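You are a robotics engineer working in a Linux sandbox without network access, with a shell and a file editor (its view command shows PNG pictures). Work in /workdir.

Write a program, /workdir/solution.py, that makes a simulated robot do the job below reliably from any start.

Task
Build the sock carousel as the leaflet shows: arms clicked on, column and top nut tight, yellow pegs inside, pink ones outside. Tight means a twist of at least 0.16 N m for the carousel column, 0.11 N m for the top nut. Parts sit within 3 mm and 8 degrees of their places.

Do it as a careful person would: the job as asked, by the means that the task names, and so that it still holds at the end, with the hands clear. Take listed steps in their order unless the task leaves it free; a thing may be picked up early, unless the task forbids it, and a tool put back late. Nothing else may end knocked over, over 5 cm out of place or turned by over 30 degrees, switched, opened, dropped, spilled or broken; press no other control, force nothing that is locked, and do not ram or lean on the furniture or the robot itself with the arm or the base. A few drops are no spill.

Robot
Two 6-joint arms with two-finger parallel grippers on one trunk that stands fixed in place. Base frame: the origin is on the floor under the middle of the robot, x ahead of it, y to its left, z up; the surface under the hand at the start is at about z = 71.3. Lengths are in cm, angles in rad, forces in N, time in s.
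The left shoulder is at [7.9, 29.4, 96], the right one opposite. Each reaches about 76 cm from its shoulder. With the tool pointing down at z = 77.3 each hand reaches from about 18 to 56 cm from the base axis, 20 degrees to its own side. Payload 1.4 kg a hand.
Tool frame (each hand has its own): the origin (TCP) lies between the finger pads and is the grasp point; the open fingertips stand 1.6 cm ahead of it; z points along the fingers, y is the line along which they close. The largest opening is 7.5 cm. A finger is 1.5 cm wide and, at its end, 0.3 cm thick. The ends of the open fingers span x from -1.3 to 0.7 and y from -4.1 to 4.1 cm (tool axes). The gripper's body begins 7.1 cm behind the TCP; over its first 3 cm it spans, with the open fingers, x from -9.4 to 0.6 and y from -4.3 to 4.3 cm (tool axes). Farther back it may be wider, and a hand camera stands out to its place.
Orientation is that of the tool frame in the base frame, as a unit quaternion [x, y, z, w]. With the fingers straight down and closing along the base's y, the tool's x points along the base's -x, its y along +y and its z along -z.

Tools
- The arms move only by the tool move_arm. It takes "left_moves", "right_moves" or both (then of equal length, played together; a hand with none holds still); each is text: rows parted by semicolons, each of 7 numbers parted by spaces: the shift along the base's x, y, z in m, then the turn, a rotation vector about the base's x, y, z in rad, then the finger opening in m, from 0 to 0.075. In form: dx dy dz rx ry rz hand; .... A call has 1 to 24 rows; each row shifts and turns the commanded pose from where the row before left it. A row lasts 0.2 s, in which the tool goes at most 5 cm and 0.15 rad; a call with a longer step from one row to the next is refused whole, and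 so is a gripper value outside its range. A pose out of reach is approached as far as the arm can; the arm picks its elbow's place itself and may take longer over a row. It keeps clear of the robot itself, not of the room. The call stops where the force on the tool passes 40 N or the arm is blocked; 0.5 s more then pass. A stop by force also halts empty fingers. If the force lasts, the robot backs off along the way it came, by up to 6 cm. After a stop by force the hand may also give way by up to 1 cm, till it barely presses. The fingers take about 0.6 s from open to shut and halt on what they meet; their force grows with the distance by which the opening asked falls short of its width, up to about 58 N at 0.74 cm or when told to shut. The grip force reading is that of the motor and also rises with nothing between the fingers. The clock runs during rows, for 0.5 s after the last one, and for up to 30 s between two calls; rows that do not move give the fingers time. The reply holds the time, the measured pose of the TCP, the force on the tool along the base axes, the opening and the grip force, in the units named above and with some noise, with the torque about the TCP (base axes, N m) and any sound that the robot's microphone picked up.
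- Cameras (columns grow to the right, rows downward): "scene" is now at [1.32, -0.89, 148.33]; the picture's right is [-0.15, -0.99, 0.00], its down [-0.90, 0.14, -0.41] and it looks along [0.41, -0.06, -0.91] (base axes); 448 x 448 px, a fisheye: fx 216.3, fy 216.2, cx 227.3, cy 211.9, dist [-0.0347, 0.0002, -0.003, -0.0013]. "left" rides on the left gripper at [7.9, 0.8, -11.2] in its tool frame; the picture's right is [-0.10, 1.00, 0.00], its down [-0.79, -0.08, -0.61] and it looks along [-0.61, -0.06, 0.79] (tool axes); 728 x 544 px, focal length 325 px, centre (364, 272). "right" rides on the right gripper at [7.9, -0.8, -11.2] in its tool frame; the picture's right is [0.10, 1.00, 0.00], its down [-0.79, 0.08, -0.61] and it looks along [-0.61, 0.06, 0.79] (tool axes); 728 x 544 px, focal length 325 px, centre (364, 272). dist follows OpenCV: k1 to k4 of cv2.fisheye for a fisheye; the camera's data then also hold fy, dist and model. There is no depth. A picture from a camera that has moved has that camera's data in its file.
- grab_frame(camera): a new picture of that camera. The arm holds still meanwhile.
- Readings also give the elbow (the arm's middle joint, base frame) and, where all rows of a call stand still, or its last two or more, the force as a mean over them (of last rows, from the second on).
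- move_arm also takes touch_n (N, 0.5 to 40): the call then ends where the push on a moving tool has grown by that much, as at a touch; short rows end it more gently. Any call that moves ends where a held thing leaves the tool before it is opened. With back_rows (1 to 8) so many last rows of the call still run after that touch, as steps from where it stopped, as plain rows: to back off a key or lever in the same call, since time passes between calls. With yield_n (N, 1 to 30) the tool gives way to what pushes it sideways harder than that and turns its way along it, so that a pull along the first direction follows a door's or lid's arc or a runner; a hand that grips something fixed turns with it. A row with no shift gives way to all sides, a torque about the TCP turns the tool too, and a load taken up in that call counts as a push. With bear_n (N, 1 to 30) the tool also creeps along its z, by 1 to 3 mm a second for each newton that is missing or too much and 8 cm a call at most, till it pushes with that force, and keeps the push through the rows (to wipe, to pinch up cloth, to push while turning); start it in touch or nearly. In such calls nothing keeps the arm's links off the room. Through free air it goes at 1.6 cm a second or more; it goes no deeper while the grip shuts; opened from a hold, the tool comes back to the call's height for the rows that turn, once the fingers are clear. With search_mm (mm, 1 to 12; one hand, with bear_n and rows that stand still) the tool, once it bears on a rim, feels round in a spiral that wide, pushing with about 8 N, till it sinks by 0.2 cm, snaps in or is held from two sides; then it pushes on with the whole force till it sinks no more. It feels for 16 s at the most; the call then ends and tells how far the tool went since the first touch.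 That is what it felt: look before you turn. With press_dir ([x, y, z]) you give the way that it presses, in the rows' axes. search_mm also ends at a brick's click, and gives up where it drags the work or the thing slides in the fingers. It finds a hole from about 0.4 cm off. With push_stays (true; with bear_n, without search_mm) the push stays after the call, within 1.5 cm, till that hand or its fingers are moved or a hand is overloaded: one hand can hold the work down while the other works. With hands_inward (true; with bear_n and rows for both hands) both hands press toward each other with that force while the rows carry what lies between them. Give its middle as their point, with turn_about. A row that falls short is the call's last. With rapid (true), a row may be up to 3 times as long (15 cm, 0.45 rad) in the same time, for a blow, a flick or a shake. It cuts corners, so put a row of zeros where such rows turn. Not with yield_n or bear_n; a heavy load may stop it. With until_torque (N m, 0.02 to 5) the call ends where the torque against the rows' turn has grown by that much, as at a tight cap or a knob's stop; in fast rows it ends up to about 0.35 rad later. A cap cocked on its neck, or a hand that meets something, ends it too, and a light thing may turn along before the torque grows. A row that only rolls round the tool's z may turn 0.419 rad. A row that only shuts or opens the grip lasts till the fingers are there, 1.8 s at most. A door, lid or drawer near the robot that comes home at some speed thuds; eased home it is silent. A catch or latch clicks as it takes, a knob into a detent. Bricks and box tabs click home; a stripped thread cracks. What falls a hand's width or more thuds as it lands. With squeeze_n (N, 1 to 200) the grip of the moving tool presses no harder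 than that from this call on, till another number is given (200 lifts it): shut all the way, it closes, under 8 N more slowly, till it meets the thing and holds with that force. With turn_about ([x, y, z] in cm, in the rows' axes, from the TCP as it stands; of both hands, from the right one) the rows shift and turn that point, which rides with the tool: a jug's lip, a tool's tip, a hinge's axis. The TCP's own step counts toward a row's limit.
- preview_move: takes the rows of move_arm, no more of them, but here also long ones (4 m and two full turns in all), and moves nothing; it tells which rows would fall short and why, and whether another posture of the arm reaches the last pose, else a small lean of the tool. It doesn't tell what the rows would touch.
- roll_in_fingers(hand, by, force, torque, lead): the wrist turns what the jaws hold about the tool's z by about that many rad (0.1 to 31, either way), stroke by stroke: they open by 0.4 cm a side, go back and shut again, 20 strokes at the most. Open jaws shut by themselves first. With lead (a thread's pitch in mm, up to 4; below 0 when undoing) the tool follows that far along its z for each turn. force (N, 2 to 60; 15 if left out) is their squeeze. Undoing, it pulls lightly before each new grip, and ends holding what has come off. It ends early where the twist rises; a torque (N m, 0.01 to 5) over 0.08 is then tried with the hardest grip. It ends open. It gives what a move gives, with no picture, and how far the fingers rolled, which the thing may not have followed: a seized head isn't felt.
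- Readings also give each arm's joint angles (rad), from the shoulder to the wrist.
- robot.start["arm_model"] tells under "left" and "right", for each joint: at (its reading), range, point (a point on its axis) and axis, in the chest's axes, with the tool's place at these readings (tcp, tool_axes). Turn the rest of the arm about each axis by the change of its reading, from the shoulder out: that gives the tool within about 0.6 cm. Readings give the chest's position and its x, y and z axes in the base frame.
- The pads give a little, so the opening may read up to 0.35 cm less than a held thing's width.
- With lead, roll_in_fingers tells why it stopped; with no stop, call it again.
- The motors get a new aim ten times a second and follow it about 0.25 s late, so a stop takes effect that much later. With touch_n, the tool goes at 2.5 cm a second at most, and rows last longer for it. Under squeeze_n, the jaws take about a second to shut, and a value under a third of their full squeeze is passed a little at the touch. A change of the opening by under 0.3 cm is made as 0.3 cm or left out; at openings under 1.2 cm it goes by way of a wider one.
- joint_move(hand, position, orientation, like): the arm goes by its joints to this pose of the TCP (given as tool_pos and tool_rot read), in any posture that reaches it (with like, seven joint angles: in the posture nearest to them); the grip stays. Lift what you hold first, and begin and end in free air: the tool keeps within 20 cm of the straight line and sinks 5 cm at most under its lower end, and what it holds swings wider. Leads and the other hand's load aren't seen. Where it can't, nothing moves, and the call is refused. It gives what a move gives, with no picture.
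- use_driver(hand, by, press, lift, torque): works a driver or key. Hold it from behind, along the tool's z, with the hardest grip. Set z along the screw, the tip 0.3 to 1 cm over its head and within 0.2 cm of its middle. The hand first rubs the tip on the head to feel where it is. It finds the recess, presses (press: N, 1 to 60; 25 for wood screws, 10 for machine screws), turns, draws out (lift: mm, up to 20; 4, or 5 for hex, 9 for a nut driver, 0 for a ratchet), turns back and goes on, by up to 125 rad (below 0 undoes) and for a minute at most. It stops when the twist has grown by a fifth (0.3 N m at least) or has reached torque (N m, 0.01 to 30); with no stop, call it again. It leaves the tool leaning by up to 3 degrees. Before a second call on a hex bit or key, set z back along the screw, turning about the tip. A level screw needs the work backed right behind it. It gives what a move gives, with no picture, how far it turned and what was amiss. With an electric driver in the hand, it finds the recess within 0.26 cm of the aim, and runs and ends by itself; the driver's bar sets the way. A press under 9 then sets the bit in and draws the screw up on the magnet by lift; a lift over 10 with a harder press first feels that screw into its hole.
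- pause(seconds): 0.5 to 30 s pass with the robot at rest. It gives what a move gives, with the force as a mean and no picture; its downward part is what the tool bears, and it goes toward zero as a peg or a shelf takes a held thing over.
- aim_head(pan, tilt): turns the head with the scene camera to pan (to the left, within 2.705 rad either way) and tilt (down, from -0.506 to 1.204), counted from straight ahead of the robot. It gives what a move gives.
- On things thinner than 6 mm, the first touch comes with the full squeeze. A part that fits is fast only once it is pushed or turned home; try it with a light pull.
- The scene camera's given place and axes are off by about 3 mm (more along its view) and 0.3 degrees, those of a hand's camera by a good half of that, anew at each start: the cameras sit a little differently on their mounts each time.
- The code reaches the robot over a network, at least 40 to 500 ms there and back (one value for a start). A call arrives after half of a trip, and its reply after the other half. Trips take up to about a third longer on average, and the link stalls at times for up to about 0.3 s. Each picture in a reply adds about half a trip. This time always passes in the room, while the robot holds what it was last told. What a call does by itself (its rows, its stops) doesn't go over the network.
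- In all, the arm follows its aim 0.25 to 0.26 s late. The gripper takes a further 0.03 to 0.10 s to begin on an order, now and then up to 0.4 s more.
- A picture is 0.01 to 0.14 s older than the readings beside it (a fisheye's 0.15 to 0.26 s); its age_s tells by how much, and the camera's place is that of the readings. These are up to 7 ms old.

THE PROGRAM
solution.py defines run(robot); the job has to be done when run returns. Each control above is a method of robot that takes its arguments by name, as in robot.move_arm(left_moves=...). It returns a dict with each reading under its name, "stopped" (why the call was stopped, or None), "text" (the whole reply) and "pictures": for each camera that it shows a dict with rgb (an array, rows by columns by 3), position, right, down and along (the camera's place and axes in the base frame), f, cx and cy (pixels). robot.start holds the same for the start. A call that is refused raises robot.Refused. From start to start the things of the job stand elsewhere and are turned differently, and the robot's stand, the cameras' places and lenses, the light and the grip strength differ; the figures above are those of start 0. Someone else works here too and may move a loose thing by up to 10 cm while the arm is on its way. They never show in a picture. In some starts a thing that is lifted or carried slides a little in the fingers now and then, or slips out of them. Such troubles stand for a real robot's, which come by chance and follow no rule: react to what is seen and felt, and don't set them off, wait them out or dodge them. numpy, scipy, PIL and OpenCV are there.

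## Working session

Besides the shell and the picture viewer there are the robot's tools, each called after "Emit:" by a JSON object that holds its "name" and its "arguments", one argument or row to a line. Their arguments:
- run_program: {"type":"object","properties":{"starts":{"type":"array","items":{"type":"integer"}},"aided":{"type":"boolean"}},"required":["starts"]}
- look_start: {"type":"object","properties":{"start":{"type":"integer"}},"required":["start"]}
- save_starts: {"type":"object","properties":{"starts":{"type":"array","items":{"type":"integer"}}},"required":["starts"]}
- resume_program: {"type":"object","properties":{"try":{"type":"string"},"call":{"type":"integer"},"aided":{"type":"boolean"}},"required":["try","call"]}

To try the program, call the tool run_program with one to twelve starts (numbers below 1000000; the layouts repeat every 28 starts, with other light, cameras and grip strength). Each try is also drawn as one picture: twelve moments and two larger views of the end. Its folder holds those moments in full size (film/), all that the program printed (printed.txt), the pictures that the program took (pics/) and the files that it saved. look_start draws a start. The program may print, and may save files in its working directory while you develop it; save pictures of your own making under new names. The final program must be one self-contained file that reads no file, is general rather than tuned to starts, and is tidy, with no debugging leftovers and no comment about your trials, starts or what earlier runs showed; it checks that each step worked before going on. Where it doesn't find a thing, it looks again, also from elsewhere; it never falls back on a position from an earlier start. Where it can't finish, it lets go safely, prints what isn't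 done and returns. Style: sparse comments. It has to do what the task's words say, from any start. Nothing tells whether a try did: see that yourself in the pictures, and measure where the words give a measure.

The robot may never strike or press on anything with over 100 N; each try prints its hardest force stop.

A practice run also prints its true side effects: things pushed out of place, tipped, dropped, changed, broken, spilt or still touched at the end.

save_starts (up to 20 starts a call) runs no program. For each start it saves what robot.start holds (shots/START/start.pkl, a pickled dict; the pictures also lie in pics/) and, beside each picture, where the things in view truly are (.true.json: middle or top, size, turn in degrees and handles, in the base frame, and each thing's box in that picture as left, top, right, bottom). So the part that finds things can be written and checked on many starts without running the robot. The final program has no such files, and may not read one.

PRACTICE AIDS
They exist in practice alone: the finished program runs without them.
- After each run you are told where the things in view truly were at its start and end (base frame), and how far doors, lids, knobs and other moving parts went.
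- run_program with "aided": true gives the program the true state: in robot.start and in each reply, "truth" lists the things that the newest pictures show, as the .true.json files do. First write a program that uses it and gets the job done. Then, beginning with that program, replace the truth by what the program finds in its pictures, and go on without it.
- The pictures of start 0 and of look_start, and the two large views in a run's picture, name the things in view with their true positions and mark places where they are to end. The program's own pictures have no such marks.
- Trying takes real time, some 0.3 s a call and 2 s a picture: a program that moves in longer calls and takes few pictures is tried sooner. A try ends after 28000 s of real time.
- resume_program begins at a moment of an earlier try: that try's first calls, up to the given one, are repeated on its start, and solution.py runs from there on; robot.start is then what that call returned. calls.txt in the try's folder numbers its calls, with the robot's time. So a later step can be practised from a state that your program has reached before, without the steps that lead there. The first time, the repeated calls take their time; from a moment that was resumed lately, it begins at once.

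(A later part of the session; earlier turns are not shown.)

```bash
cd /workdir && cat dev/src/h_build.py | sed -n 520,900p
```

```text
        self.let_go(hand, 4.5 * Z)
        self.carousel.add(kind, index)
        self.check(hand, PI / 4 if kind is HUB else 0.4)

    def check(self, hand=None, turn=0.4):
        """Makes sure that the unchecked parts sit home, looking again from elsewhere where a picture leaves doubt."""
        carousel = self.carousel
        heights = {entry: [] for entry in carousel.unchecked}
        for look in range(6):
            if look or not hand:
                hand = self.face_carousel(carousel.unchecked)
            picture = hand.look()
            foot = carousel.locate(picture, turn)
            debug(hand, picture)
            for kind, index in list(carousel.unchecked):
                limit = 0.2 + (FITTINGS[kind].rest + 0.3) * (kind in THREADS and kind not in self.tight)
                height, seen = carousel.inspect(picture, foot, kind, index), heights[kind, index]
                seen += [height] * (not np.isnan(height))
                if height < limit:
                    carousel.unchecked.remove((kind, index))
                elif len(seen) > 1 and min(seen[-2:]) == np.inf:
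                    carousel.unchecked.remove((kind, index))
                    carousel.remove(kind, index)
                    self.tight.discard(kind)
                    raise Trouble('the %s has not stayed in its place' % kind.name)
                elif len(seen) > 1 and max(seen[-2:]) < np.inf:
                    self.push_home(kind, index, seen[-1])
                    seen.clear()
                    break
            if not carousel.unchecked:
                return
        print('Not seen to sit home:', ', '.join(kind.name for kind, _ in carousel.unchecked))
        carousel.unchecked = []

    def face_carousel(self, entries):
        """Takes a hand to where its camera sees these parts from the side."""
        spots = np.array([point(self.carousel.slot(kind, index), kind.shape.middle + Z) for kind, index in entries])
        options = []
        for hand in self.hands:
            joints, shows = self.viewpoints(hand, spots, np.ones(len(spots)), 300)
            sights = spots.mean(0) - hand.camera(joints, 0.0, hand.errors)[:, :3, 3]
            scores = shows.sum(1) - 0.1 * length(sights) - 2 * np.abs(unit(sights)[:, 2] + 0.65)
            options += [(score, hand, stop) for score, stop in zip(scores, joints)]
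        _, hand, joints = max(options, key=lambda option: option[0] + 0.7 * self.random.random())
        self.travel(hand, joints)
        return hand

    def push_home(self, kind, index, height):
        """Deals with a part that stands proud."""
        if kind in THREADS:
            self.tight.discard(kind)
        elif kind in PEGS.values():
            self.reseat(kind, index, height)
        else:
            self.poke(kind, index, height)

    def reseat(self, kind, index, height):
        """Takes a peg by its head, which sets it straight, and presses it home."""
        carousel, grips = self.carousel, PEG_GRIPS[PEG_GRIPS.widths < 1.5].leaning(0, 40)
        for may_spin in (True, True, False):
            carousel.filled.remove((kind, index))
            move = min(self.endings(kind, [index], grips, may_spin), key=lambda end: end.cost, default=None)
            carousel.filled.append((kind, index))
            if not move:
                raise Trouble('no hand can press the %s home' % kind.name)
            if not move.spin:
                break
            self.turn_hub(move.spin)
        hand, grip, opening = move.hand, move.grip.frames[0], move.grip.widths[0] + 1.7
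        self.travel(hand, hand.joints_for(shifted(move.target, (height + 2.5) * Z) @ grip), opening)
        tool = kind.like(self.aim_at(hand, kind, index, 0.2), move.target) @ grip
        hand.settle(shifted(tool, (height + 1.7) * Z), 0.2, 3)
        hand.settle(shifted(tool, height * Z), 0.15, 2)
        hand.stay(1, 0, squeeze_n=200)
        self.press(hand, shifted(hand.here, -height * Z))
        hand.stay(2, opening)
        hand.lift(4.5)

    def poke(self, kind, index, height):
        """Presses the hub or an arm with the shut fingertips."""
        top = pose((1.0, 0, HUB_TOP) if kind is HUB else (PIN_HOLE + 1.2, 0, ARM_TOP))
        spots = shifted(self.carousel.slot(kind, index) @ top, (height + 1.2) * Z) @ about(Z, yaws(24, 2 * PI))
        heights, options = self.heights(), []
        for hand in self.hands:
            costs, frames = self.access(hand, spots, TOUCHES, heights, False)
            options += zip(costs + 4 * TOUCHES.costs, [hand] * len(costs), frames @ TOUCHES.frames)
        cost, hand, tool = min(options, key=lambda option: option[0])
        if not np.isfinite(cost):
            raise Trouble('no hand can press the %s home' % kind.name)
        self.travel(hand, hand.joints_for(shifted(tool, 3 * Z)), 0.0)
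        tool = shifted(tool, (self.aim_at(hand, kind, index, 0.2) @ top - spots[0])[:3, 3])
        hand.settle(shifted(tool, (height + 0.8) * Z), 0.15, 3)
        hand.heard = ''
        (self.click if kind is ARM else self.press)(hand, tool)
        hand.lift(4)

    def screw(self, kind):
        """Turns the part down stroke by stroke, and tightens it once it stops."""
        carousel, thread, opening = self.carousel, THREADS[kind], GRIPS[kind].widths[0] + 2.7
        hand = min(self.hands, key=lambda other: length(other.shoulder[:3, 3] - carousel.frame[:3, 3]))
        knob = FITTINGS[kind].slots[0] @ pose(thread.knob * Z)
        facing = heading(carousel.frame[:3, 3] - hand.shoulder[:3, 3])

        def come_over():
            self.travel(hand, hand.joints_for(tool_pose(point(carousel.frame @ knob, 5 * Z), facing, 0, -SWEEP)), opening)
            picture = hand.look()
            tool = tool_pose((carousel.locate(picture, PI / 4) @ knob)[:3, 3], facing)
            debug(hand, picture)
            hand.settle(shifted(tool, 2.5 * Z) @ about(Z, -SWEEP), 0.2, 2)
            return tool
        tool = come_over()
        for count in range(thread.strokes + 10):
            level = shifted(tool, (0.1 + FITTINGS[kind].rest * max(0, 1 - count / thread.strokes)) * Z)
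            if self.stroke(hand, level, opening, kind):
                continue
            hand.lift(4)
            tool = come_over()
            if self.tighten(hand, tool, opening, thread.twist):
                self.tight.add(kind)
                hand.lift(5)
                return
        raise Trouble('the %s does not get tight' % kind.name)

    def stroke(self, hand, tool, opening, kind):
        """Half a turn with a light grip; tells whether the part ran freely. At full stretch the pads swivel a little on it."""
        def turning(rolls):
            joints = hand.joints_for(tool @ about(Z, rolls)[:, None] @ pose(0.8 * Z) @ about(Y, -0.015 * np.arange(12)) @ pose(-0.8 * Z))
            return joints[np.arange(len(rolls)), np.minimum(hand.leeway(joints * [1, 1, 1, 1, 1, 0]), 0.1).argmax(1)]
        hand.slide(tool @ about(Z, -SWEEP))
        hand.stay(1, 0, squeeze_n=22)
        if abs(hand.width - GRIPS[kind].widths[0]) > 0.6:
            hand.stay(1, opening)
            self.carousel.unchecked = [(kind, 0)]
            raise Trouble('there is nothing to turn')
        rolls = np.linspace(-SWEEP, SWEEP, 15)[1:]
        free = hand.follow(turning(rolls), 2, rapid=True, until_torque=0.11) and hand.torque[2] < 0.2
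        trace('stroke', free, hand.joints[5], hand.torque, hand.force, hand.width, (hand.here - tool)[:3, 3], (hand.reply['stopped'] or '')[:70],
              tr(hand.robot, kind.name.split()[-1])[-1:])
        hand.stay(1, opening)
        if free:
            hand.follow(turning(rolls[::-1] - 0.25), rapid=True)
        return free

    @staticmethod
    def tighten(hand, tool, opening, twist):
        """Winds the wrist up little by little with a firm grip, leaning on the part; tells whether it bore the twist."""
        start = tool @ about(Z, -SWEEP)
        hand.slide(start)
        hand.settle(start, 0.2, 2)
        hand.stay(1, 0, squeeze_n=200)
        start, tight = hand.here, False
        for roll in np.arange(0, 0.5, 0.015):
            hand.follow(hand.joints_for(start @ about(Z, [roll, roll])), 8)
            trace('tighten', roll, hand.joints[5], hand.torque, hand.force, tr(hand.robot, 'column', 'nut', 'foot'), hand.heard)
            tight = hand.torque[2] > twist
            if tight or roll > 0.15 and hand.torque[2] < 0.17:
                break
        hand.follow(np.tile(hand.joints, (2, 1)) - 0.01 * np.eye(6)[5])
        hand.stay(2, opening)
        return tight

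    def add(self, kind):
        if not self.search(kind, 1, 12):
            raise Trouble('the %s is not to be seen' % kind.name)
        move = (not self.carousel.count(ARM) and self.rescue()) or self.choose(kind)
        for again in (True, True, False):
            if move.spin:
                trace('spin', move.spin)
                self.turn_hub(move.spin)
                move = self.choose(kind, again)
        self.carry_out(move)

    def carry_out(self, move):
        trace('move', move.part.kind.name, move.cost, move.hand.name, move.grip.leans, move.grip.costs, move.grip.widths, move.index, move.part.middle)
        if not move.grip.widths[0]:
            return self.drag(move)
        self.pick(move)
        if move.index is None:
            self.set_down(move.hand, move.hand.load.move.target)
        else:
            self.mount(move)

    def put_back(self, hand):
        """Sets the load down where that is easiest, be it where it came from."""
        load, heights, options = hand.load, self.heights(), []
        stages = list(self.stages(load.kind, load.move.source, heights))
        for frame in [load.move.source] * (not load.move.part.perched) + list(self.random.permutation(stages)[:80]):
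            cost, target = self.access(hand, variants(load.kind, frame), load.move.grip, heights, False)
            if np.isfinite(cost[0]) and heights.clearance(carry(frame, cloud(load.kind.shape, 0.8)) + 0.2 * Z) >= 0.3:
                options.append((2 * cost[0] + 0.2 * self.remoteness(frame[:3, 3]) - 2 * frame[2, 2], target[0]))
        if not options:
            raise Trouble('no room to put the %s down' % load.kind.name)
        self.set_down(hand, min(options, key=lambda option: option[0])[1])

    def recover(self):
        """Empties the hands, lifts them clear and takes stock."""
        for hand in self.hands:
            kind, low = hand.load and hand.load.kind, self.heights().clearance(carry(hand.here, hand.points())) < 2
            self.tumbled |= kind is ARM
            if kind and not hand.holds():
                hand.stay(2, max(hand.width, hand.load.width) + 1.2)
                hand.load = None
            if low:
                hand.lift(4, 0.8)
            if hand.load:
                self.put_back(hand)
            elif kind or low:
                self.scan(hand)
            if kind:
                self.search(kind, self.loose(kind), 5)
        if self.carousel and self.carousel.lost:
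            self.park(self.hands)
            self.carousel.frame = snap(self.overview(), FOOT, self.carousel.frame, 13)
            self.carousel.lost = False

    def attempt(self, step, *arguments):
        """Tries a step until it goes through."""
        for count in range(14):
            self.doubt = min(count, 6)
            try:
                if count:
                    self.recover()
                return step(*arguments)
            except (Trouble, self.robot.Refused) as trouble:
                print('Trying again:', trouble)
                trace('TROUBLE', trouble)
        raise Trouble('too many setbacks')

    def look_round(self):
        self.take_in(self.overview(), 0.3)
        for hand in self.hands:
            self.survey(hand, 8)
        for kind in KINDS[:-1]:
            self.search(kind, kind.count, 4)
        if not self.map.sure(FOOT):
            raise Trouble('the foot is not to be seen')
        foot = self.map.sure(FOOT)[0]
        self.map.parts.remove(foot)
        self.carousel = Carousel(foot.middle)

    def next_step(self):
        """Does the next thing that the leaflet asks for; tells whether all is built and checked."""
        if not self.carousel:
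            return self.look_round()
        if self.carousel.unchecked:
            return self.check()
        for kind in FITTINGS:
            if self.loose(kind):
                return self.add(kind)
            if kind in THREADS and kind not in self.tight:
                return self.screw(kind)
        self.carousel.unchecked = [entry for entry in self.carousel.filled if entry[0] in (NUT, *PEGS.values())]
        self.check()
        return len(self.tight) == len(THREADS)

    def build(self):
        for _ in range(70):
            if self.attempt(self.next_step):
                return self.park(self.hands)
            checkpoint(self)
        raise Trouble('it takes too many steps')

    def give_up(self):
        """Puts down what is held, draws the hands back and tells what is left to do."""
        for step in (self.recover, lambda: self.park(self.hands)):
            try:
                step()
            except (Trouble, self.robot.Refused):
                pass
        left = ['%s (%d)' % (kind.name, self.loose(kind)) for kind in FITTINGS if self.loose(kind)]
        left += ['tightening the ' + kind.name for kind in THREADS if kind not in self.tight]
        return ', '.join(left) or 'the last check'

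    def endings(self, kind, free, grips, may_spin):
        """For each hand and grip, the best way to hold a part at one of the free slots, be it with the hub spun."""
        carousel, best = self.carousel, {}
        spun = carousel.spun
        for angle in wrap(yaws(12, 2 * PI)) if may_spin and kind in ON_HUB and carousel.count(ARM) else [0.0]:
            carousel.spun = about(Z, angle + heading(spun[:3, 0]))
            heights = self.heights()
            goals = np.array([variants(kind, shifted(carousel.slot(kind, index), FITTINGS[kind].rest * Z)) for index in free])
            for hand in self.hands:
                costs, targets = self.access(hand, goals.reshape(-1, 4, 4), grips, heights, False, max(4, FITTINGS[kind].hover + 0.4))
                costs += grips.costs + (SPIN + 0.2 * abs(angle)) * bool(angle) + self.doubt * self.random.random(len(costs))
                for k in np.flatnonzero(np.isfinite(costs)):
                    index = free[length(goals[:, 0, :3, 3] - targets[k][:3, 3]).argmin()]
                    if (hand, k) not in best or costs[k] < best[hand, k].cost:
                        best[hand, k] = Move(costs[k], None, hand, grips[[k]], None, targets[k], index, angle)
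        carousel.spun = spun
        return list(best.values())

    def topplings(self, part):
        """For each hand and grip, the best way to hold an arm end down and past upright, so that it falls over."""
        heights, ends = self.heights(part), []
        stages = np.array([lying_at(ARM, UPRIGHT, heading(part.frame[:3, 0]), part.middle), *self.stages(ARM, pose(part.middle), heights)])
        for hand in self.hands:
            grips = END_GRIPS
            for height in (0, 2, 4):
                frames = shifted(stages[:, None] @ LEANING, height * Z).reshape(-1, 4, 4)
                costs, targets = self.access(hand, frames, grips, heights, False)
                ends += [Move(costs[k] + 2 * height, None, hand, grips[[k]], None, targets[k]) for k in np.flatnonzero(np.isfinite(costs))]
                grips = grips[np.isinf(costs)]
        return ends

    def choose(self, kind, may_spin=True):
        """The next move toward fitting a part of this kind: straight, else by a new grip, else by clearing room."""
        parts = self.map.sure(kind)[:self.loose(kind)]
        if kind is ARM and self.upturned is not None:
            parts = [min(parts, key=lambda part: length(part.middle - self.upturned))]
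            ends = self.topplings(parts[0])
        else:
            free = [index for index in range(kind.count) if (kind, index) not in self.carousel.filled]
            ends = self.endings(kind, free, GRIPS[kind], may_spin)
        if not ends:
            raise Trouble('no hand can put the %s in its place' % kind.name)
        parts = {part: self.heights(part) for part in parts}
        moves = [move for part, heights in parts.items() for move in self.direct(part, ends, heights)]
        if cheapest(moves) > DETOUR + 2.5 + self.doubt:
            for part, heights in parts.items():
                def onward(frame):
                    moved = replace(part, frame=frame)
                    costs = [cheapest(self.direct(moved, ends, heights)), FAR + self.remoteness(moved.middle)]
                    if kind in PEGS.values() and not moved.upright:
                        costs += [12 + self.pick_costs(hand, moved, RAISING, heights)[0].min() for hand in self.hands]
                    return min(costs)
                moves += self.detours(part, onward)
                if cheapest(moves) > 9:
                    moves += self.shifts(part, onward)
        for part in parts:
            if cheapest(moves) >= FAR:
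                moves += self.clearings(part)
        if not moves:
            for part in parts:
                part.looks = 0
            raise Trouble('no hand can take hold of the %s' % kind.name)
        return min(moves, key=lambda move: move.cost)

    def rescue(self):
        """A move for a part that the finished carousel would shut in, if there is one."""
        for part in self.map.parts:
            if part.kind in (NUT, *ON_HUB) and length(part.middle - self.carousel.frame[:3, 3]) < 24:
                outlook = self.outlook(part)
                moves = self.detours(part, outlook) if outlook(part.frame) > 4 else []
                if cheapest(moves) < FAR:
                    return min(moves, key=lambda move: move.cost)
        return None

    def turn_hub(self, angle):
        """Leads an arm round between the open fingers, by as much of angle as a hand can."""
        carousel, heights, options = self.carousel, self.heights(), []
        surroundings = Heights(self.ground)
        turns = carousel.frame @ about(Z, np.linspace(0, angle, 13)) @ inverse(carousel.frame)
        for hand, (kind, index) in product(self.hands, carousel.filled):
            if kind is ARM:
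                frame = carousel.slot(ARM, index)
                for cost, grip in zip(self.access(hand, frame[None], STRADDLES, heights, False)[0] + STRADDLES.costs, STRADDLES.frames):
                    joints = hand.joints_for(shifted(turns[:, None] @ frame @ grip, np.outer([0, 4], Z)))
                    steps = np.cumprod(surroundings.arm_clearance(hand, joints, hand_points(3.5)).min(1) >= 1).sum()
                    options.append((cost - 0.5 * steps, steps, hand, index, grip))
        cost, steps, hand, index, grip = min(options, key=lambda option: option[0])
        if not np.isfinite(cost) or steps < 3:
            raise Trouble('no hand can turn the hub')
        self.travel(hand, hand.joints_for(shifted(carousel.slot(ARM, index) @ grip, 4 * Z)), 3.5)
        tool = self.aim_at(hand, ARM, index, 0.2) @ grip
        hand.settle(shifted(tool, 2.5 * Z), 0.3, 2)
        hand.slide(tool)
        angle *= (steps - 1) / 12
        arc = carousel.frame @ about(Z, np.linspace(0, angle, int(abs(angle) / 0.1) + 2)) @ inverse(carousel.frame) @ tool
        joints = hand.joints_for(arc)
        hand.follow(joints[np.cumprod(hand.leeway(joints) > -0.02) > 0])
        carousel.spun = about(Z, angle) @ carousel.spun
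        hand.lift(4)
        self.aim_at(hand, ARM, index, 0.4)

    def aim_at(self, hand, kind, index, turn):
        picture = hand.look()
        slot = self.carousel.sight(picture, kind, index, turn)
        debug(hand, picture)
        return slot
```

```bash
cd /workdir && cat dev/src/g_job.py
```

```text
# ---------------------------------------------------------------- the job

def tool_pose(at, facing, tilt=0.0, roll=0.0):
    """Fingers down, leaning their tips by tilt toward the heading facing, and rolled about themselves."""
    return pose(at) @ about(Z, facing) @ about(Y, PI - tilt) @ about(Z, roll)


PARKED = np.array([-1.2, -0.15, 1.8, 1.49, 0, 0])


class Workplace:
    def __init__(self, robot):
        self.robot, self.random = robot, np.random.default_rng(1)
        self.hands = [Hand(robot, name) for name in ('left', 'right')]
        self.carousel, self.tight, self.doubt = None, set(), 0
        self.tumbled, self.upturned = False, None
        for hand in self.hands:
            hand.anchor()
            hand.swing(np.r_[hand.aim[0], PARKED[1:]], self.parking(hand))
        robot.aim_head(pan=-0.15, tilt=0.95)
        self.room = Room(self.overview())
        self.ground = Heights.ground(self.room, self.hands)
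        self.map = Map(self.room, self.hands)

    def overview(self):
        plan = plan_view(self.robot.grab_frame(camera='scene')['pictures']['scene'])
        plan.view = View(None, None, None, plan.camera)
        return plan

    def loose(self, kind):
        return kind.count - (self.carousel.count(kind) if self.carousel else 0)

    @staticmethod
    def parking(hand):
        return PARKED * [hand.side, 1, 1, 1, 1, 1]

    def heights(self, *without):
        bodies = [(BERTH if part.kind in PEGS.values() and part.upright and part.frame[2, 3] < TABLE + 0.3 else part.kind.shape,
                   part.frame) for part in self.map.parts if part not in without]
        return Heights(self.ground, bodies + (self.carousel.bodies() if self.carousel else []))

    @staticmethod
    def route(hand, goal, points, heights, margin):
        """Stops on a free way to goal: straight if it can be, else over higher or drawn-in postures."""
        def clear(a, b):
            path = hand.paced(a, b, 1.5)
            need = np.full(len(path), margin)
            need[:4], need[-4:] = min(margin, ends.get(id(a), margin)), min(margin, ends.get(id(b), margin))
            return (heights.arm_clearance(hand, path, points) >= np.maximum(need, MARGINS[0])).all()

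        def above(joints):
            lifted = [hand.joints_for(shifted(hand.tool(joints), rise * Z)) for rise in (4, 9, 15)]
            raised = [joints - [0, bend, 0, 0, 0, 0] for bend in (0.15, 0.35)]
            drawn = [np.r_[joints[0], lift, 1.55, 1.3, 0, joints[5]] for lift in (0.1, -0.3)]
            return [joints] + [stop for stop in lifted + raised + drawn if hand.leeway(stop) > 0.02 and clear(joints, stop)]
        start = hand.joints.copy()
        ends = {id(joints): float(heights.arm_clearance(hand, joints[None], points)[0]) for joints in (start, goal)}
        if clear(start, goal):
            return [goal]
        pairs = [(a, b) for b in above(goal) for a in above(start)]
        for a, b in sorted(pairs, key=lambda ab: length(ab[0] - start) + length(ab[0] - ab[1]) + length(ab[1] - goal)):
            if clear(a, b):
                return [stop for stop in (a, b) if stop is not start and stop is not goal] + [goal]
        return None

    @staticmethod
    def draw_clear(hand, points, heights):
        """Takes an arm that has no room, or a load from under the carousel's arms, out into the open."""
        steps = np.arange(1, 13)[:, None]
        ways = np.vstack([outward(yaws(16, 2 * PI)), 0 * Z])[:, None] * steps + np.minimum(steps, 2) * Z
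        joints = hand.joints_for(shifted(hand.here, ways))
        costs = 1 + heights.crowding(arm_points(hand.links(np.nan_to_num(joints)), points))
        costs = np.where(hand.leeway(joints) > -0.02, costs, np.inf).cumsum(1)
        costs[heights.arm_clearance(hand, joints, points) < 0.6] = np.inf
        way, step = np.unravel_index(costs.argmin(), costs.shape)
        if np.isfinite(costs[way, step]):
            hand.follow(joints[way, :step + 1])

    def park(self, hands):
        for hand in hands:
            if np.abs(hand.aim - self.parking(hand)).max() > 0.15:
                self.go(hand, self.parking(hand))
            hand.anchored = False

    def travel(self, hand, goal, opening=None):
        self.park([other for other in self.hands if other is not hand])
        self.go(hand, goal, opening)

    def go(self, hand, goal, opening=None):
        if not hand.anchored:
            hand.anchor()
        hand.leads, heights, points = hand.usual_leads, self.heights(), hand.points()
        if opening is not None:
            points = hand_points(min(opening, WIDE))
            swept = np.vstack([hand_points(width) for width in np.linspace(hand.width, min(opening, WIDE), 6)])
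            for _ in range(3):
                if heights.clearance(carry(hand.here, swept)) < 0.6:
                    hand.lift(2.5)
        if not heights.arm_clearance(hand, hand.joints[None], points)[0]:
            self.draw_clear(hand, points, heights)
        if hand.leeway(goal) < -0.02:
            raise Trouble('the %s arm does not reach so far' % hand.name)
        stops = next(filter(None, (self.route(hand, goal, points, heights, margin) for margin in (2.0, 1.0, 0.6))), None)
        if not stops:
            raise NoWay('no free way for the %s arm' % hand.name)
        if not hand.swing(*stops, opening=opening):
            raise Trouble('the %s arm was stopped: %s' % (hand.name, hand.reply['stopped']))

    def take_in(self, picture, slack):
        scene = picture.covered(self.carousel.pieces() if self.carousel else [], 0.2)
        blocks = detect(scene, self.room, slack, [BLOCK], [])
        known = [block for block in blocks if block.score > 0.7] or self.map.sure(BLOCK) * (slack < 1)
        behind = scene.covered([(BLOCK.shape, block.frame) for block in known], 0)
        kinds = [kind for kind in KINDS[:-1] if self.loose(kind)]
        strays = [kind for kind in kinds if slack < 1
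                  and sum(part.merit > 0.75 and not part.perched for part in self.map.of(kind)) < self.loose(kind)]
        self.map.absorb(scene, detect(behind, self.room, slack, kinds, strays) + blocks, slack)
        self.map.adjust()
        self.map.prune(self.loose)
        return scene

    def scan(self, hand):
        known = sum(view.arm is hand and len(view.notes) > 1 for view in self.map.views)
        return self.take_in(hand.look(), 1.0 if known < 2 else 0.6 if known < 5 else 0.25)

    def look_from(self, hand, joints):
        try:
            self.travel(hand, joints)
        except NoWay:
            return
        self.scan(hand)

    def viewpoints(self, hand, spots, weights, size):
        """Free postures that look toward these spots, and which of the spots each one shows."""
        rng = self.random
        aims = rng.choice(spots, size, p=weights / weights.sum()) + rng.normal(size=(size, 3)) * [4, 4, 0]
        tools = (tool_pose(aims, heading(aims - hand.shoulder[:3, 3]), rng.uniform(-0.15, 0.95, size))
                 @ about(X, rng.normal(0, 0.25, size)) @ about(Z, rng.uniform(-1.7, 1.7, size))
                 @ pose(np.outer(rng.uniform(11, 20, size), -Z)))
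        joints = hand.joints_for(tools)
        joints = joints[(hand.leeway(joints) > 0.06) & (tools[:, 2, 3] > TABLE + 10)]
        joints = joints[self.heights().arm_clearance(hand, joints + [0, 0.06, 0, 0, 0, 0], hand_points(WIDE)) >= 2]
        local = carry(inverse(hand.camera(joints, 0.0, hand.errors)), spots)
        across, down = (local[..., k] / np.maximum(local[..., 2], 0.1) for k in (0, 1))
        return joints, (np.abs(across) < 0.9) & (down > -0.7) & (down < -0.05) & (local[..., 2] < 33)

    def survey(self, hand, count):
        """Looks at the table from varied postures, chosen to show many parts and to tell the arm's errors apart."""
        looks = np.array([part.looks for part in self.map.parts], float)
        joints, shows = self.viewpoints(hand, np.array([part.middle for part in self.map.parts]), 1 + 0 * looks, 1500)
        trials = hand.errors + np.vstack([np.zeros(len(ERROR_SPREAD)), np.diag(ERROR_SPREAD) * 1e-3])
        cameras = hand.camera(joints[:, None], 0.0, trials)
        slopes = gap(cameras[:, 1:], cameras[:, :1]) * 1e3 * [1, 1, 1, 25, 25, 25] / 0.15
        slopes *= (np.minimum(shows.sum(1), 4)[:, None, None] / 4) ** 2
        known, chosen = np.eye(len(ERROR_SPREAD)), []
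        for _ in range(count):
            gain = np.linalg.slogdet(np.eye(6) + np.swapaxes(slopes, 1, 2) @ np.linalg.inv(known) @ slopes)[1]
            best = np.argmax(gain + shows @ (1.5 / (1 + looks) ** 2))
            known, looks = known + slopes[best] @ slopes[best].T, looks + shows[best]
            chosen.append(best)
        for step in range(count):
            best = min(chosen, key=lambda k: -shows[k].sum() if step < 2 else length(joints[k] - hand.aim))
            chosen.remove(best)
            self.look_from(hand, joints[best])

    def search(self, kind, count, looks):
        """Looks round the table until so many parts of this kind are known, first where the head sees their colour."""
        if len(self.map.sure(kind)) >= count:
            return True
        self.park(self.hands)
        plan = self.take_in(self.overview(), 0.3)
        plan = plan.covered([(part.kind.shape, part.frame) for part in self.map.parts if part.looks and part.merit > 0.5], 0.7)
        spots = box_points((10, -85, TABLE + 1), (85, 45, TABLE + 1), 2.5)
        spots = spots[self.room.holds(spots, 0.5)]
        colour = cv2.blur(np.float32(plan.masks[kind.colour] & plan.free & ~plan.draw(LEAFLET, self.room.leaflet)), (17, 17))
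        weights = 0.004 + colour[plan.index(spots)]
        for hand in self.hands:
            weights += 0.03 * np.exp(-(length((spots - hand.last_held)[:, :2]) / 12) ** 2)
        for part in self.map.of(kind):
            weights += 0.3 * (part not in self.map.sure(kind)) * np.exp(-(length((spots - part.middle)[:, :2]) / 3) ** 2)
        for _ in range(looks):
            options = [(hand, *view) for hand in self.hands for view in zip(*self.viewpoints(hand, spots, weights, 300))]
            hand, joints, shows = max(options, key=lambda option: option[2] @ weights)
            self.look_from(hand, joints)
            weights[shows] *= 0.35
            trace('search', kind.name, len(self.map.sure(kind)), count)
            if len(self.map.sure(kind)) >= count:
                return True
        return False

    @staticmethod
    def access(hand, frames, grips, heights, picking, rise=4.0):
        """For each grip, the cost of the best of these part poses (inf if none can be served), and that pose."""
        tools = (frames[:, None] @ grips.frames).reshape(-1, 4, 4)
        ways = -6 * tools[:, :3, 2] if picking else np.tile(rise * Z, (len(tools), 1))
        joints = hand.joints_for(shifted(tools[:, None], ways[:, None] * np.array([[0], [0.25], [0.6], [1]])))
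        leeway = hand.leeway(joints).min(1).reshape(len(frames), -1)
        joints = joints.reshape(*leeway.shape, 4, 6)
        guess = 0.04 / np.maximum(leeway, 1e-3) + 0.1 * (joints[..., 0, 4:] ** 2).sum(-1) + 0.1 / (joints[..., 2].min(-1) - 0.3) ** 2
        for failure in hand.failures:
            guess += 6 * np.exp(-(length(joints[..., 0, :] - failure) / 0.3) ** 2)
        guess[leeway < 0.015] = np.inf
        if picking or not grips.widths.any():
            guess += 2.5 * (heights.clearance(carry(tools, SIGHT_LINES)) == 0).reshape(guess.shape)
        costs = np.full(len(grips.widths), np.inf)
        chosen = np.zeros(len(costs), int)
        for k, opening in enumerate(grips.openings(1.8 if picking else 1.1)):
            points = hand_points(opening, pad_points(grips.widths[k]))
            order = np.argsort(guess[:, k])[:np.isfinite(guess[:, k]).sum()]
            order = order[heights.clearance(carry(tools.reshape(*leeway.shape, 4, 4)[order, k], points)) > 0]
            for batch in np.array_split(order, len(order) // 6 + 1):
                if len(batch) and guess[batch[0], k] + 0.15 < costs[k]:
                    room = heights.arm_clearance(hand, joints[batch, k], points).min(1)
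                    total = np.where(room > 0, guess[batch, k] + 0.3 / (room + 0.05), np.inf)
                    if total.min() < costs[k]:
                        costs[k], chosen[k] = total.min(), batch[total.argmin()]
        return costs, frames[chosen]

    def free_spots(self, heights, radius):
        """Places on the table with room round them, those in easy reach of both arms first."""
        room = cv2.distanceTransform(np.uint8(heights.top <= TABLE), cv2.DIST_L2, 5)[::5, ::5] * heights.STEP
        spots = np.c_[np.argwhere(room > -1) * 5 * heights.STEP + heights.CORNER, np.full(room.size, TABLE)]
        reach = np.array([length((spots - hand.shoulder[:3, 3])[:, :2]) for hand in self.hands])
        score = np.minimum(room.ravel(), radius + 4) - 0.2 * np.abs(reach.min(0) - 36) - 0.1 * reach.max(0)
        score -= 0.5 * np.maximum(0, 28 - spots[:, 0])
        score[(room.ravel() < radius + 0.5) | (reach.min(0) > 56) | ~self.room.holds(spots, radius + 1.5)] = -np.inf
        chosen = []
        while np.isfinite(score.max()) and len(chosen) < 14:
            chosen.append(spots[score.argmax()])
            score[length(spots - chosen[-1]) < 5] = -np.inf
        return chosen

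    def stages(self, kind, source, heights):
        """Poses in which a part from source can be set down on the way: standing, or lying as it does."""
        here = point(source, kind.shape.middle)
        rests = [rest for rest, _, _ in kind.rests if rest[2, 2] > 0.9 or abs(rest[2, :3] @ source[2, :3]) > 0.7]
        spots = self.free_spots(heights, 2.5) + [here] * bool(self.room.holds(here, 3))
        shape = cloud(kind.shape, 0.8)
        for spot in spots:
            for rest in rests:
                upright = rest[2, 2] > 0.9
                for yaw in yaws(1 if upright and kind in (COLUMN, HUB, NUT) else 12, 2 * PI)[:6 if upright and kind.fold == 2 else 12]:
                    frame = lying_at(kind, rest, yaw, spot)
                    points = carry(frame, shape)
                    if heights.clearance(points + 0.2 * Z) >= 1 and self.room.holds(points, 1.5).all():
                        yield frame

    def pick_costs(self, hand, part, grips, heights):
        """Like access; a peg or a lying column may also be gripped askew, since the pads turn it true."""
        sources, levels = variants(part.kind, part.frame), np.round(point(grips.frames, 0.9 * Z)[:, 2]) * (not part.upright)
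        costs, chosen = self.access(hand, sources, grips, heights, True)
        fees = (1.3, 3.5, 7, 9)[:4 if grips is PEG_CARRIES else 2]
        fees = fees if part.kind in PEGS.values() else (5, 7) * (part.kind is COLUMN and not part.upright)
        for (turn, fee), level in product(zip((0.3, 0.5, 0.65, 0.8), fees), set(levels[grips.widths < 5])):
            if (costs + grips.costs).min() > fee + 1:
                rows, pivot = np.flatnonzero((levels == level) & (grips.widths < 5)), point(part.frame, level * Z)
                frames = np.vstack([pose(pivot, side * turn * Z) @ pose(-pivot) @ sources for side in (-1, 1)])
                askew, turned = self.access(hand, frames, grips[rows], heights, True)
                better = askew + fee < costs[rows]
                costs[rows[better]], chosen[rows[better]] = askew[better] + fee, turned[better]
        return costs, chosen

    def direct(self, part, ends, heights):
        """The moves that take a part straight to one of the ends, which are moves without a source."""
        for hand in self.hands:
            own = [end for end in ends if end.hand is hand]
            if own:
                grips = sum((end.grip for end in own[1:]), own[0].grip)
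                for end, cost, source in zip(own, *self.pick_costs(hand, part, grips, heights)):
                    if np.isfinite(cost):
                        yield replace(end, cost=end.cost + cost, part=part, source=source)

    def holds_on(self, part, heights):
        """For each hand, the best grips that it can take on a part where it lies, with their costs and sources."""
        grips = PEG_CARRIES if part.kind in PEGS.values() and part.upright else CARRIES[part.kind]
        for hand in self.hands:
            costs, sources = self.pick_costs(hand, part, grips, heights)
            order = np.argsort(costs + grips.costs)[:min(10, np.isfinite(costs).sum())]
            if len(order):
                yield hand, grips[order], (costs + grips.costs)[order], sources[order]

    def detours(self, part, onward):
        """Moves that set a part down elsewhere; onward gives the cost of going on from a pose."""
        kind, heights = part.kind, self.heights(part)
        holds = list(self.holds_on(part, heights))
        stages = list(self.stages(kind, part.frame, heights)) if holds else []
        moves, fee = [], DETOUR - 0.3 + 3 * (kind in PEGS.values())
        for index in self.random.permutation(len(stages))[:150]:
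            options = []
            for hand, grips, costs, sources in holds:
                down, targets = self.access(hand, variants(kind, stages[index]), grips, heights, False)
                k = np.argmin(costs + 2 * down)
                options.append(Move(fee + costs[k] + 2 * down[k], part, hand, grips[[k]], sources[k], targets[k]))
            move = min(options, key=lambda option: option.cost)
            if np.isfinite(move.cost):
                moves.append(replace(move, cost=move.cost + onward(move.target)))
            if sum(move.cost < FAR for move in moves) >= 10:
                break
        return moves

    def remoteness(self, place):
        return abs(min(length((place - hand.shoulder[:3, 3])[:2]) for hand in self.hands) - 42)

    def drags(self, part, heights):
        """Moves that slide a part over the table with the shut fingertips; a peg is laid down by that."""
        if part.kind not in HANDLES or part.perched:
            return
        body, points = carry(part.frame, cloud(part.kind.shape, 0.8)) + 0.2 * Z, hand_points(0)
        ways = outward(yaws(18, 2 * PI))[:, None] * np.arange(1, 13)[:, None]
        swept = body + ways[:, :, None]
        free = (heights.clearance(swept) >= np.minimum(0.1 * np.arange(1, 13), 0.6)) & self.room.holds(swept, 0).all(-1)
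        for hand, handle in product(self.hands, HANDLES[part.kind]):
            grips, spots = handle.grips, carry(part.frame, handle.spots)
            for spot in spots[(spots[:, 2] > part.middle[2] + 0.2 * (not part.upright)) & (handle.upright == part.upright)]:
                behind = ways[:, 0] @ unit((part.middle - spot) * (X + Y))
                rows = np.flatnonzero(free[:, 2] & (behind > (0.85 if handle.hooks else -2)))
                if not len(rows) or length((spot - hand.shoulder[:3, 3])[:2]) > 79:
                    continue
                costs, sources = self.access(hand, pose(spot) @ about(Z, yaws(24, 2 * PI)), grips, heights, False)
                for k in np.argsort(costs + grips.costs)[:min(2, np.isfinite(costs).sum())]:
                    joints = hand.joints_for(shifted(sources[k] @ grips.frames[k], ways[rows] - 0.4 * handle.hooks * Z))
                    room = np.minimum.accumulate(heights.arm_clearance(hand, joints, points) * free[rows], 1)
                    for row, step in np.argwhere(room > 0):
                        if step + 1 in handle.spans:
                            cost = handle.cost + costs[k] + grips.costs[k] + 0.3 / (room[row, step] + 0.05)
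                            cost += (1 - handle.share) * (3 - behind[rows[row]] + self.random.random())
                            target = shifted(sources[k], ways[rows[row], step])
                            yield Move(cost, part, hand, grips[[k]], sources[k], target, handle=handle)

    def shifts(self, part, onward):
        """The most promising drags, with the cost of going on."""
        best = {}
        for move in sorted(self.drags(part, self.heights(part)), key=lambda option: -option.cost):
            best[tuple(np.round(move.way, 1))] = move
        moves = sorted(best.values(), key=lambda move: move.cost + 0.3 * self.remoteness(part.middle + move.way))
        moves = [replace(move, cost=move.cost + onward(shifted(part.frame, move.way))) for move in moves[:24]]
        return [move for move in moves if move.cost < FAR or self.remoteness(part.middle + move.way) < max(self.remoteness(part.middle), 18)]

    def outlook(self, part):
        """A function that tells how hard the part is to grip in a pose, once all is gone but the finished carousel."""
        heights = Heights(self.ground, [(ENVELOPE, self.carousel.frame)] + [(BLOCK.shape, block.frame) for block in self.map.of(BLOCK)])
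        return lambda frame: min((costs[0] for _, _, costs, _ in self.holds_on(replace(part, frame=frame), heights)), default=FAR)

    def clearings(self, part):
        """Moves that take a neighbour out of the way of a part that no hand can get at."""
        def is_free(*gone):
            heights = self.heights(part, *gone)
            return any(self.holds_on(part, heights)) or any(
                self.remoteness(part.middle + move.way) < self.remoteness(part.middle) - 2 for move in self.drags(part, heights))
        blockers = [other for other in self.map.parts if other is not part and other.kind in GRIPS
                    and length(other.middle - part.middle) < 24]
        if not is_free(*blockers):
            return []
        for other in sorted(blockers, key=lambda other: -length(other.middle - part.middle)):
            if is_free(*(rest for rest in blockers if rest is not other)):
                blockers.remove(other)
        moves = []
        for other in blockers:
            outlook = self.outlook(other)
            moves += self.detours(other, lambda frame: outlook(frame) + max(0, 22 - length(frame[:3, 3] - part.middle)))
        return moves


DETOUR, SPIN, FAR = 2.0, 1.2, 30.0
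BERTH = Shape().solid(*rounded_box((1.4, 1.1, 1.0), 0.6, PEG_TOP - 0.65))
ENVELOPE = Shape().solid(ring(11.3, 0), ring(11.3, 15))
```

```bash
cd /workdir && cat dev/src/e_space.py
```

```text
# ---------------------------------------------------------------- free space

def skin(solid, sides, spacing):
    """Points over the side faces of a lofted solid."""
    levels, points = solid.reshape(-1, sides, 3), []
    for low, high in zip(levels, levels[1:]):
        for outline in np.linspace(low, high, int(np.ceil(abs(high[0, 2] - low[0, 2]) / spacing)) + 1):
            for a, b in zip(outline, np.roll(outline, -1, 0)):
                points.append(np.linspace(a, b, int(np.ceil(length(b - a) / spacing)), endpoint=False))
    points = np.vstack(points)
    return points[np.unique(np.round(points / (0.4 * spacing)), axis=0, return_index=True)[1]]


def cloud(shape, spacing):
    return np.vstack([skin(solid, (solid[:, 2] == solid[0, 2]).sum(), spacing) for solid in shape.solids])


def box_points(low, high, spacing):
    ticks = [np.linspace(a, b, int(np.ceil((b - a) / spacing)) + 1) for a, b in zip(low, high)]
    points = np.stack(np.meshgrid(*ticks), -1).reshape(-1, 3)
    return points[((points == low) | (points == high)).any(1)]


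FINGER_POINTS = {side: np.vstack([skin(solid, 4, spacing) for solid, spacing in zip(finger.solids, (0.6, 0.8, 1.1, 1.6))])
                 for side, finger in FINGERS.items()}
BODY_POINTS = np.vstack([box_points((-10.3, -5, -8.6), (0.6, 5, -5.9), 1.7),
                         carry(pose([8.6, 0, -12], -0.66 * Y), box_points((-1.25, -2.1, -1.25), (1.25, 2.1, 1.25), 1.4)),
                         np.linspace((-1, 0, -13), (7, 0, -12), 6),
                         *[ring(3.2, z, 8) - 4.4 * X for z in (-11, -14, -17)]])
MOTOR_POINTS = box_points((-10.5, -3.2, -4.5), (3.2, 3.2, 2.3), 3.5)
GUARDED_POINTS = np.vstack([(9.6, 0, -11.5), *(np.linspace((0.2, 3.9 * side, 1.3), (x, 6 * side, -6.3), 4)
                                               for side in (-1, 1) for x in (0.3, -8.9))])
SIGHT_LINES = np.linspace([(7.9, 0, -17), (7.9, 0, -13.6)], (1.5, 0, -2), 14).reshape(-1, 3)
BALL = 4 * np.array([X, -X, Y, -Y, -Z])
WIDE = 7.5
TRUNK = np.array([16.2, 43.5, 86.5])
CHEST = Shape().solid(oblong(15.6, 42, 0), oblong(15.6, 42, 85.3))
MARGINS = (0.1, 0.3, 0.6, 1.0, 2.0)


def hand_points(opening, *more):
    return np.vstack([points + side * opening / 2 * Y for side, points in FINGER_POINTS.items()] + [BODY_POINTS, *more])


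def pad_points(opening):
    return np.vstack([points[points[:, 1] == 0][::2] + side * opening / 2 * Y for side, points in FINGER_POINTS.items()])


def arm_points(links, points):
    limbs = [carry(links[3], BALL)] + [point(links[2], share * FOREARM * Z)[..., None, :] + BALL for share in (0.4, 0.7)]
    return np.concatenate([carry(links[-1], points), carry(links[4], MOTOR_POINTS)] + limbs, -2)


class Heights:
    """The height of whatever stands on each spot, widened by each of MARGINS."""
    STEP, CORNER, SIZE = 0.2, np.array([-20.0, -95.0]), (600, 900)

    def __init__(self, ground, bodies=()):
        self.top = ground.copy()
        for shape, frame in bodies:
            for solid in shape.solids:
                points = carry(frame, solid)
                cells = (points[:, :2] - self.CORNER) / self.STEP
                low = np.floor(cells.min(0)).astype(int).clip(0, np.array(self.SIZE) - 1)
                patch = self.top[low[0]:int(cells[:, 0].max()) + 2, low[1]:int(cells[:, 1].max()) + 2]
                mask = np.zeros(patch.shape, np.uint8)
                if mask.size:
                    cv2.fillConvexPoly(mask, cv2.convexHull(np.int32((cells - low)[:, ::-1] * 16)), 1, cv2.LINE_8, 4)
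                    patch[mask > 0] = np.maximum(patch[mask > 0], points[:, 2].max())
        self.layers = np.array([cv2.dilate(self.top, cv2.getStructuringElement(
            cv2.MORPH_ELLIPSE, (2 * int(margin / self.STEP + 0.1) + 1,) * 2)) for margin in MARGINS])

    @classmethod
    def ground(cls, room, arms):
        spots = np.dstack(np.meshgrid(*map(np.arange, cls.SIZE), indexing='ij')) * cls.STEP + cls.CORNER
        table, sheet = ((spots - frame[:2, 3]) @ frame[:2, :2] for frame in (room.table, room.leaflet))
        top = np.where((table[..., 0] < room.low[0] - 8) | (table[..., 1] > room.high[1] + 2), TABLE + 5, TABLE)
        leaning = (sheet[..., 0] > -0.4) & (sheet[..., 1] > -LEAFLET_HALF - 0.5)
        slope = TABLE + np.minimum(0.7 + LEAFLET_TOP / LEAFLET_DEPTH * sheet[..., 0], 30)
        top[leaning] = np.maximum(top, slope)[leaning]
        top[(table[..., 0] > room.high[0] - 0.5) | (table[..., 1] < room.low[1] + 0.5)] = 250
        top[(np.abs(spots) < TRUNK[:2]).all(-1)] = TRUNK[2]
        for arm in arms:
            top[length(spots - arm.shoulder[:2, 3]) < 8.5] = 101.5
        top[length(spots) < 8.5] = 250
        return np.float32(top)

    def free(self, points):
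        """For each of MARGINS, which of the points keep clear by it."""
        cells = np.round((points[..., :2] - self.CORNER) / self.STEP).astype(int).clip(0, np.array(self.SIZE) - 1)
        index = cells[..., 0] * self.SIZE[1] + cells[..., 1]
        for margin, layer in zip(MARGINS, self.layers):
            top = layer.ravel()[index]
            yield margin, points[..., 2] > top + np.where(top > TABLE, margin, min(margin, 0.1))

    def clearance(self, points):
        """The largest of MARGINS by which a set of points keeps clear, or 0; over the last two axes."""
        return np.max([margin * free.all(-1) for margin, free in self.free(points)], 0)

    def crowding(self, points):
        return sum((~free).sum(-1) / margin for margin, free in self.free(points))

    def arm_clearance(self, arm, joints, points):
        """Like clearance, for a whole arm. The robot also refuses poses that meet its trunk by its own reckoning."""
        links, allowed = arm.links(np.nan_to_num(joints)), arm.leeway(joints) > 0
        if (links[-1][..., 0, 3] < 34).any():
            allowed &= (np.abs(carry(arm.read_tool(np.nan_to_num(joints)), GUARDED_POINTS)) > TRUNK + [1, 1, 0.5]).any(-1).all(-1)
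        return self.clearance(arm_points(links, points)) * allowed


# ---------------------------------------------------------------- ways to hold a part

@dataclass
class Grips:
    """Tool poses in a part's frame, with the width held and the lean away from straight above."""
    frames: np.ndarray
    widths: np.ndarray
    leans: np.ndarray
    costs: np.ndarray

    def __getitem__(self, index):
        return Grips(self.frames[index], self.widths[index], self.leans[index], self.costs[index])

    def __add__(self, other):
        return Grips(*map(np.concatenate, zip(vars(self).values(), vars(other).values())))

    def leaning(self, least, most):
        return self[np.abs(np.degrees(self.leans) - (least + most) / 2) < (most - least) / 2 + 0.5]

    def openings(self, play):
        return np.minimum(self.widths + play * (self.widths > 0), WIDE)


def pinches(place, width, leans, floor=-9.0, pad=(-0.2, 0, 0.7), turn=0.0, cost=0.0):
    """Grips that put a spot of the pads on place; the fingertips stay above floor."""
    leans = np.radians(leans)
    frames = pose(place, turn * Z) @ about(Y, PI - leans) @ pose(-np.array(pad))
    frames[:, 2, 3] += np.maximum(0, floor - carry(frames, FINGERS[1].solids[0])[..., 2].min(1))
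    return Grips(frames, np.full(len(leans), width), leans, cost + 0.5 * leans ** 2)


def touches(leans, rolls):
    """Grips that put the lowest spot of the shut fingertips on the origin."""
    leans, rolls = np.radians(list(product(leans, rolls))).T
    frames = about(Y, PI - leans) @ about(Z, rolls)
    tips = carry(frames, oblong(0.57, 0.3, 1.6, -0.13))
    share = np.exp(-20 * tips[..., 2:])
    frames[:, :3, 3] = -(share * tips).sum(1) / share.sum(1)
    return Grips(frames, 0 * leans, leans, 0.5 * leans ** 2)


def lying_pinches(leans, turn, z=4.65, widths=(1.98, 1.38), cost=0.0):
    """Fingertip grips on a peg that lies on either of its sides; with no turn they point toward its tip."""
    grips = []
    for (rest, _, _), width in zip(PEG_RESTS[1:], widths):
        frame = shifted(lying_at(PEGS['pink'], rest, 0, np.zeros(3)), -TABLE * Z)
        grips.append(pinches(point(frame, z * Z) * (X + Y), width, leans, 0.2, TIPS, heading(-frame[:3, 2]) + turn, cost))
        grips[-1].frames = inverse(frame) @ grips[-1].frames
    return grips[0] + grips[1]


def variants(kind, frame):
    """The poses that are the same to a gripper."""
    return frame @ about(Z, yaws(1 if kind is ARM else 2 if kind in PEGS.values() else 36, 2 * PI))


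FLAT_LEANS = [-30, -15, 0, 10, 20, 30, 40, 46, 52, 57]
PEG_LEANS = [-30, -15, 0, 10, 20, 30, 40, 50, 60]
SIDE_LEANS = [side * lean for side in (-1, 1) for lean in (30, 40, 50, 60, 68, 75, 90, 102, 115, 130)]
CROSS_LEANS = [side * lean for side in (-1, 1) for lean in (50, 70, 90, 110, 130)]
TIPS = (-0.1, 0, 1.2)
PEG_GRIPS = (pinches((0, 0, 4.8), 1.38, PEG_LEANS, PEG_NECK + 0.35)
             + pinches((0, 0, 4.8), 1.98, PEG_LEANS, PEG_NECK + 0.35, turn=PI / 2, cost=2.5))
PEG_GRIPS.costs += np.minimum(4 * (PEG_GRIPS.leans - 0.25) ** 2, 2.5) + 3 * (PEG_GRIPS.leans < 0)
COLUMN_GRIPS = pinches((0, 0, 7.0), 2.85, [0], pad=(0, 0, 0.8)) + pinches((0, 0, 5.5), 2.85, SIDE_LEANS, pad=(-0.4, 0, 0.6))
HUB_GRIPS, NUT_GRIPS = pinches((0, 0, 0.5), 5.8, FLAT_LEANS, 0.2), pinches((0, 0, 1.0), 2.85, FLAT_LEANS, 0.5)
ARM_GRIPS = pinches((PIN_HOLE + 0.2, 0, 0.5), 1.8, FLAT_LEANS, 0.2)
REVERSE_GRIPS = pinches((PIN_HOLE + 0.8, 0, 0.5), 1.8, FLAT_LEANS, 0.2, turn=PI, cost=0.9)
RAISING = lying_pinches([-32, -27], PI) + lying_pinches([42, 47, 52, 57], 0, cost=5)
# grips for fitting a part: the camera sees both the part and its slot
GRIPS = {COLUMN: COLUMN_GRIPS.leaning(0, 90), HUB: HUB_GRIPS.leaning(0, 57), NUT: NUT_GRIPS.leaning(0, 57),
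         ARM: ARM_GRIPS.leaning(-30, 52) + REVERSE_GRIPS.leaning(0, 52),
         **dict.fromkeys(PEGS.values(), PEG_GRIPS.leaning(-15, 60) + lying_pinches([-32, -27], PI, cost=3))}
# grips for moving a part about on the table
CARRIES = {COLUMN: sum((pinches((0, 0, z), 2.85, CROSS_LEANS, pad=TIPS, cost=0.7) for z in (2.2, 4.5, 6.8)), COLUMN_GRIPS),
           HUB: HUB_GRIPS + pinches((-0.45, 0, 0.7), 5.75, FLAT_LEANS[-4:], 0.2, TIPS, cost=0.7),
           NUT: NUT_GRIPS + pinches((-0.3, 0, 1.5), 2.75, FLAT_LEANS[-6:] + [62], 0.5, TIPS, cost=0.7),
           ARM: sum([pinches((x, 0, 0.5), 1.8, FLAT_LEANS[1::2], 0.2, turn=turn) for x in (-1.5, 1, 3.8) for turn in (0, PI)]
                    + [pinches((4.3 * side, 0, 0.6), 1.8, FLAT_LEANS[-4:], 0.2, TIPS, PI * (side > 0), 0.7) for side in (-1, 1)],
                    ARM_GRIPS + REVERSE_GRIPS),
           **dict.fromkeys(PEGS.values(), RAISING + lying_pinches([0, 25], 0) + lying_pinches([0, 25, 47, 57], PI)
                           + lying_pinches([0, 20, 35, 47, 57], PI / 2, PEG_TOP / 2, (PEG_TOP, PEG_TOP), 3))}
END_GRIPS = sum((pinches((x, 0, 0.5), 1.8, FLAT_LEANS, 0.2, turn=turn) for x in (-4.1, 4.1) for turn in (0, PI)),
                ARM_GRIPS[:0])
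PEG_CARRIES = sum((pinches((0, 0, 4.95), width, [59, 63, 66], PEG_NECK, TIPS, turn, 1 + turn / 2)
                   for width, turn in ((1.38, 0), (1.98, PI / 2))), replace(PEG_GRIPS, costs=0.3 * PEG_GRIPS.costs))
# how a standing peg comes to rest between the pads: its turn and its width there
PEG_HOLDS = [(0, 1.38), (PI / 2, 1.98), (1, 2.3), (-1, 2.3)]
TOUCHES = touches([0], [0]) + touches([15, 30, 40, 46, 52], [0, -60, 60])
LONG_TOUCHES = TOUCHES + touches([46, 52, 57], [-90, 90])
FLAT_TOUCHES = LONG_TOUCHES + touches([65, 72, 79], [-90, -60, 60, 90])
STRADDLES = pinches((2, 0, 0.2), 2.4, [-15, 0, 15, 30, 45]) + pinches((2, 0, 0.2), 2.4, [-15, 0, 15, 30, 45], turn=PI)


@dataclass
class Handle:
    """Where and how the shut fingertips drag a part, by how much at most, and the share of their way that it follows."""
    spots: np.ndarray
    grips: Grips
    spans: tuple
    share: float = 1.0
    push: float = 2.5
    hooks: bool = False
    cost: float = 3.0
    upright: bool = True


HANDLES = {HUB: [Handle(np.array([HUB_TOP * Z]), TOUCHES, (3, 6, 9, 12)), Handle(ring(0.9, HUB_TOP + 0.3, 6), LONG_TOUCHES, (3,), 0.6)],
           NUT: [Handle(ring(2.0, NUT_TOP - 0.4, 12), LONG_TOUCHES, (3, 6), push=0.8, hooks=True),
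                 Handle(ring(0.7, NUT_TOP, 8), LONG_TOUCHES, (3,), 0.4)],
           ARM: [Handle(np.array([(0, 2.4, 0.55), (0, -2.4, 0.55), (6.4, 0, 0.55), (-6.4, 0, 0.55)]), LONG_TOUCHES, (4, 7, 10),
                        push=0.8, hooks=True),
                 Handle(np.outer(list(PEG_HOLES.values()), X) + ARM_TOP * Z, TOUCHES, (3, 6), cost=6),
                 Handle(np.array(list(product([0], (-0.4, 0.4), (-1.5, 2.5)))), LONG_TOUCHES, (4,), push=0, hooks=True, upright=False),
                 Handle(np.array([(0, -0.9, 0.5), (0, 0.9, 0.5)]), LONG_TOUCHES, (3,), cost=6, upright=False)],
           **dict.fromkeys(PEGS.values(), [Handle(np.array([PEG_TOP * Z]), FLAT_TOUCHES, (6,), push=1.5, cost=15),
                                           Handle(ring(0.5, 3, 4), FLAT_TOUCHES, (3,), 0.6, 1.5, cost=8, upright=False)])}


@dataclass
class Move:
    """Carrying a part with one grip from source to target; index is its slot, unless it is only set down again."""
    cost: float
    part: Part
    hand: 'Hand'
    grip: Grips
    source: np.ndarray
    target: np.ndarray
    index: int = None
    spin: float = 0.0
    handle: Handle = None

    @property
    def way(self):
        return self.handle.share * (self.target - self.source)[:3, 3]

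    def settled(self, width):
        """This move, after the pads have turned a standing peg so that it shows this width."""
        planned, askew = heading(self.grip.frames[0, :3, 1]) - PI / 2, gap(self.source, self.part.frame)[5]
        turn, width = min(PEG_HOLDS, key=lambda hold: abs(hold[1] - 0.08 - width) + 0.05 * abs(wrap(hold[0] - planned - askew, PI)))
        back = about(Z, wrap(planned - turn, PI))
        grip = replace(self.grip, frames=inverse(back) @ self.grip.frames, widths=np.array([width]))
        return replace(self, grip=grip, source=self.source @ back, target=self.target @ back)
```

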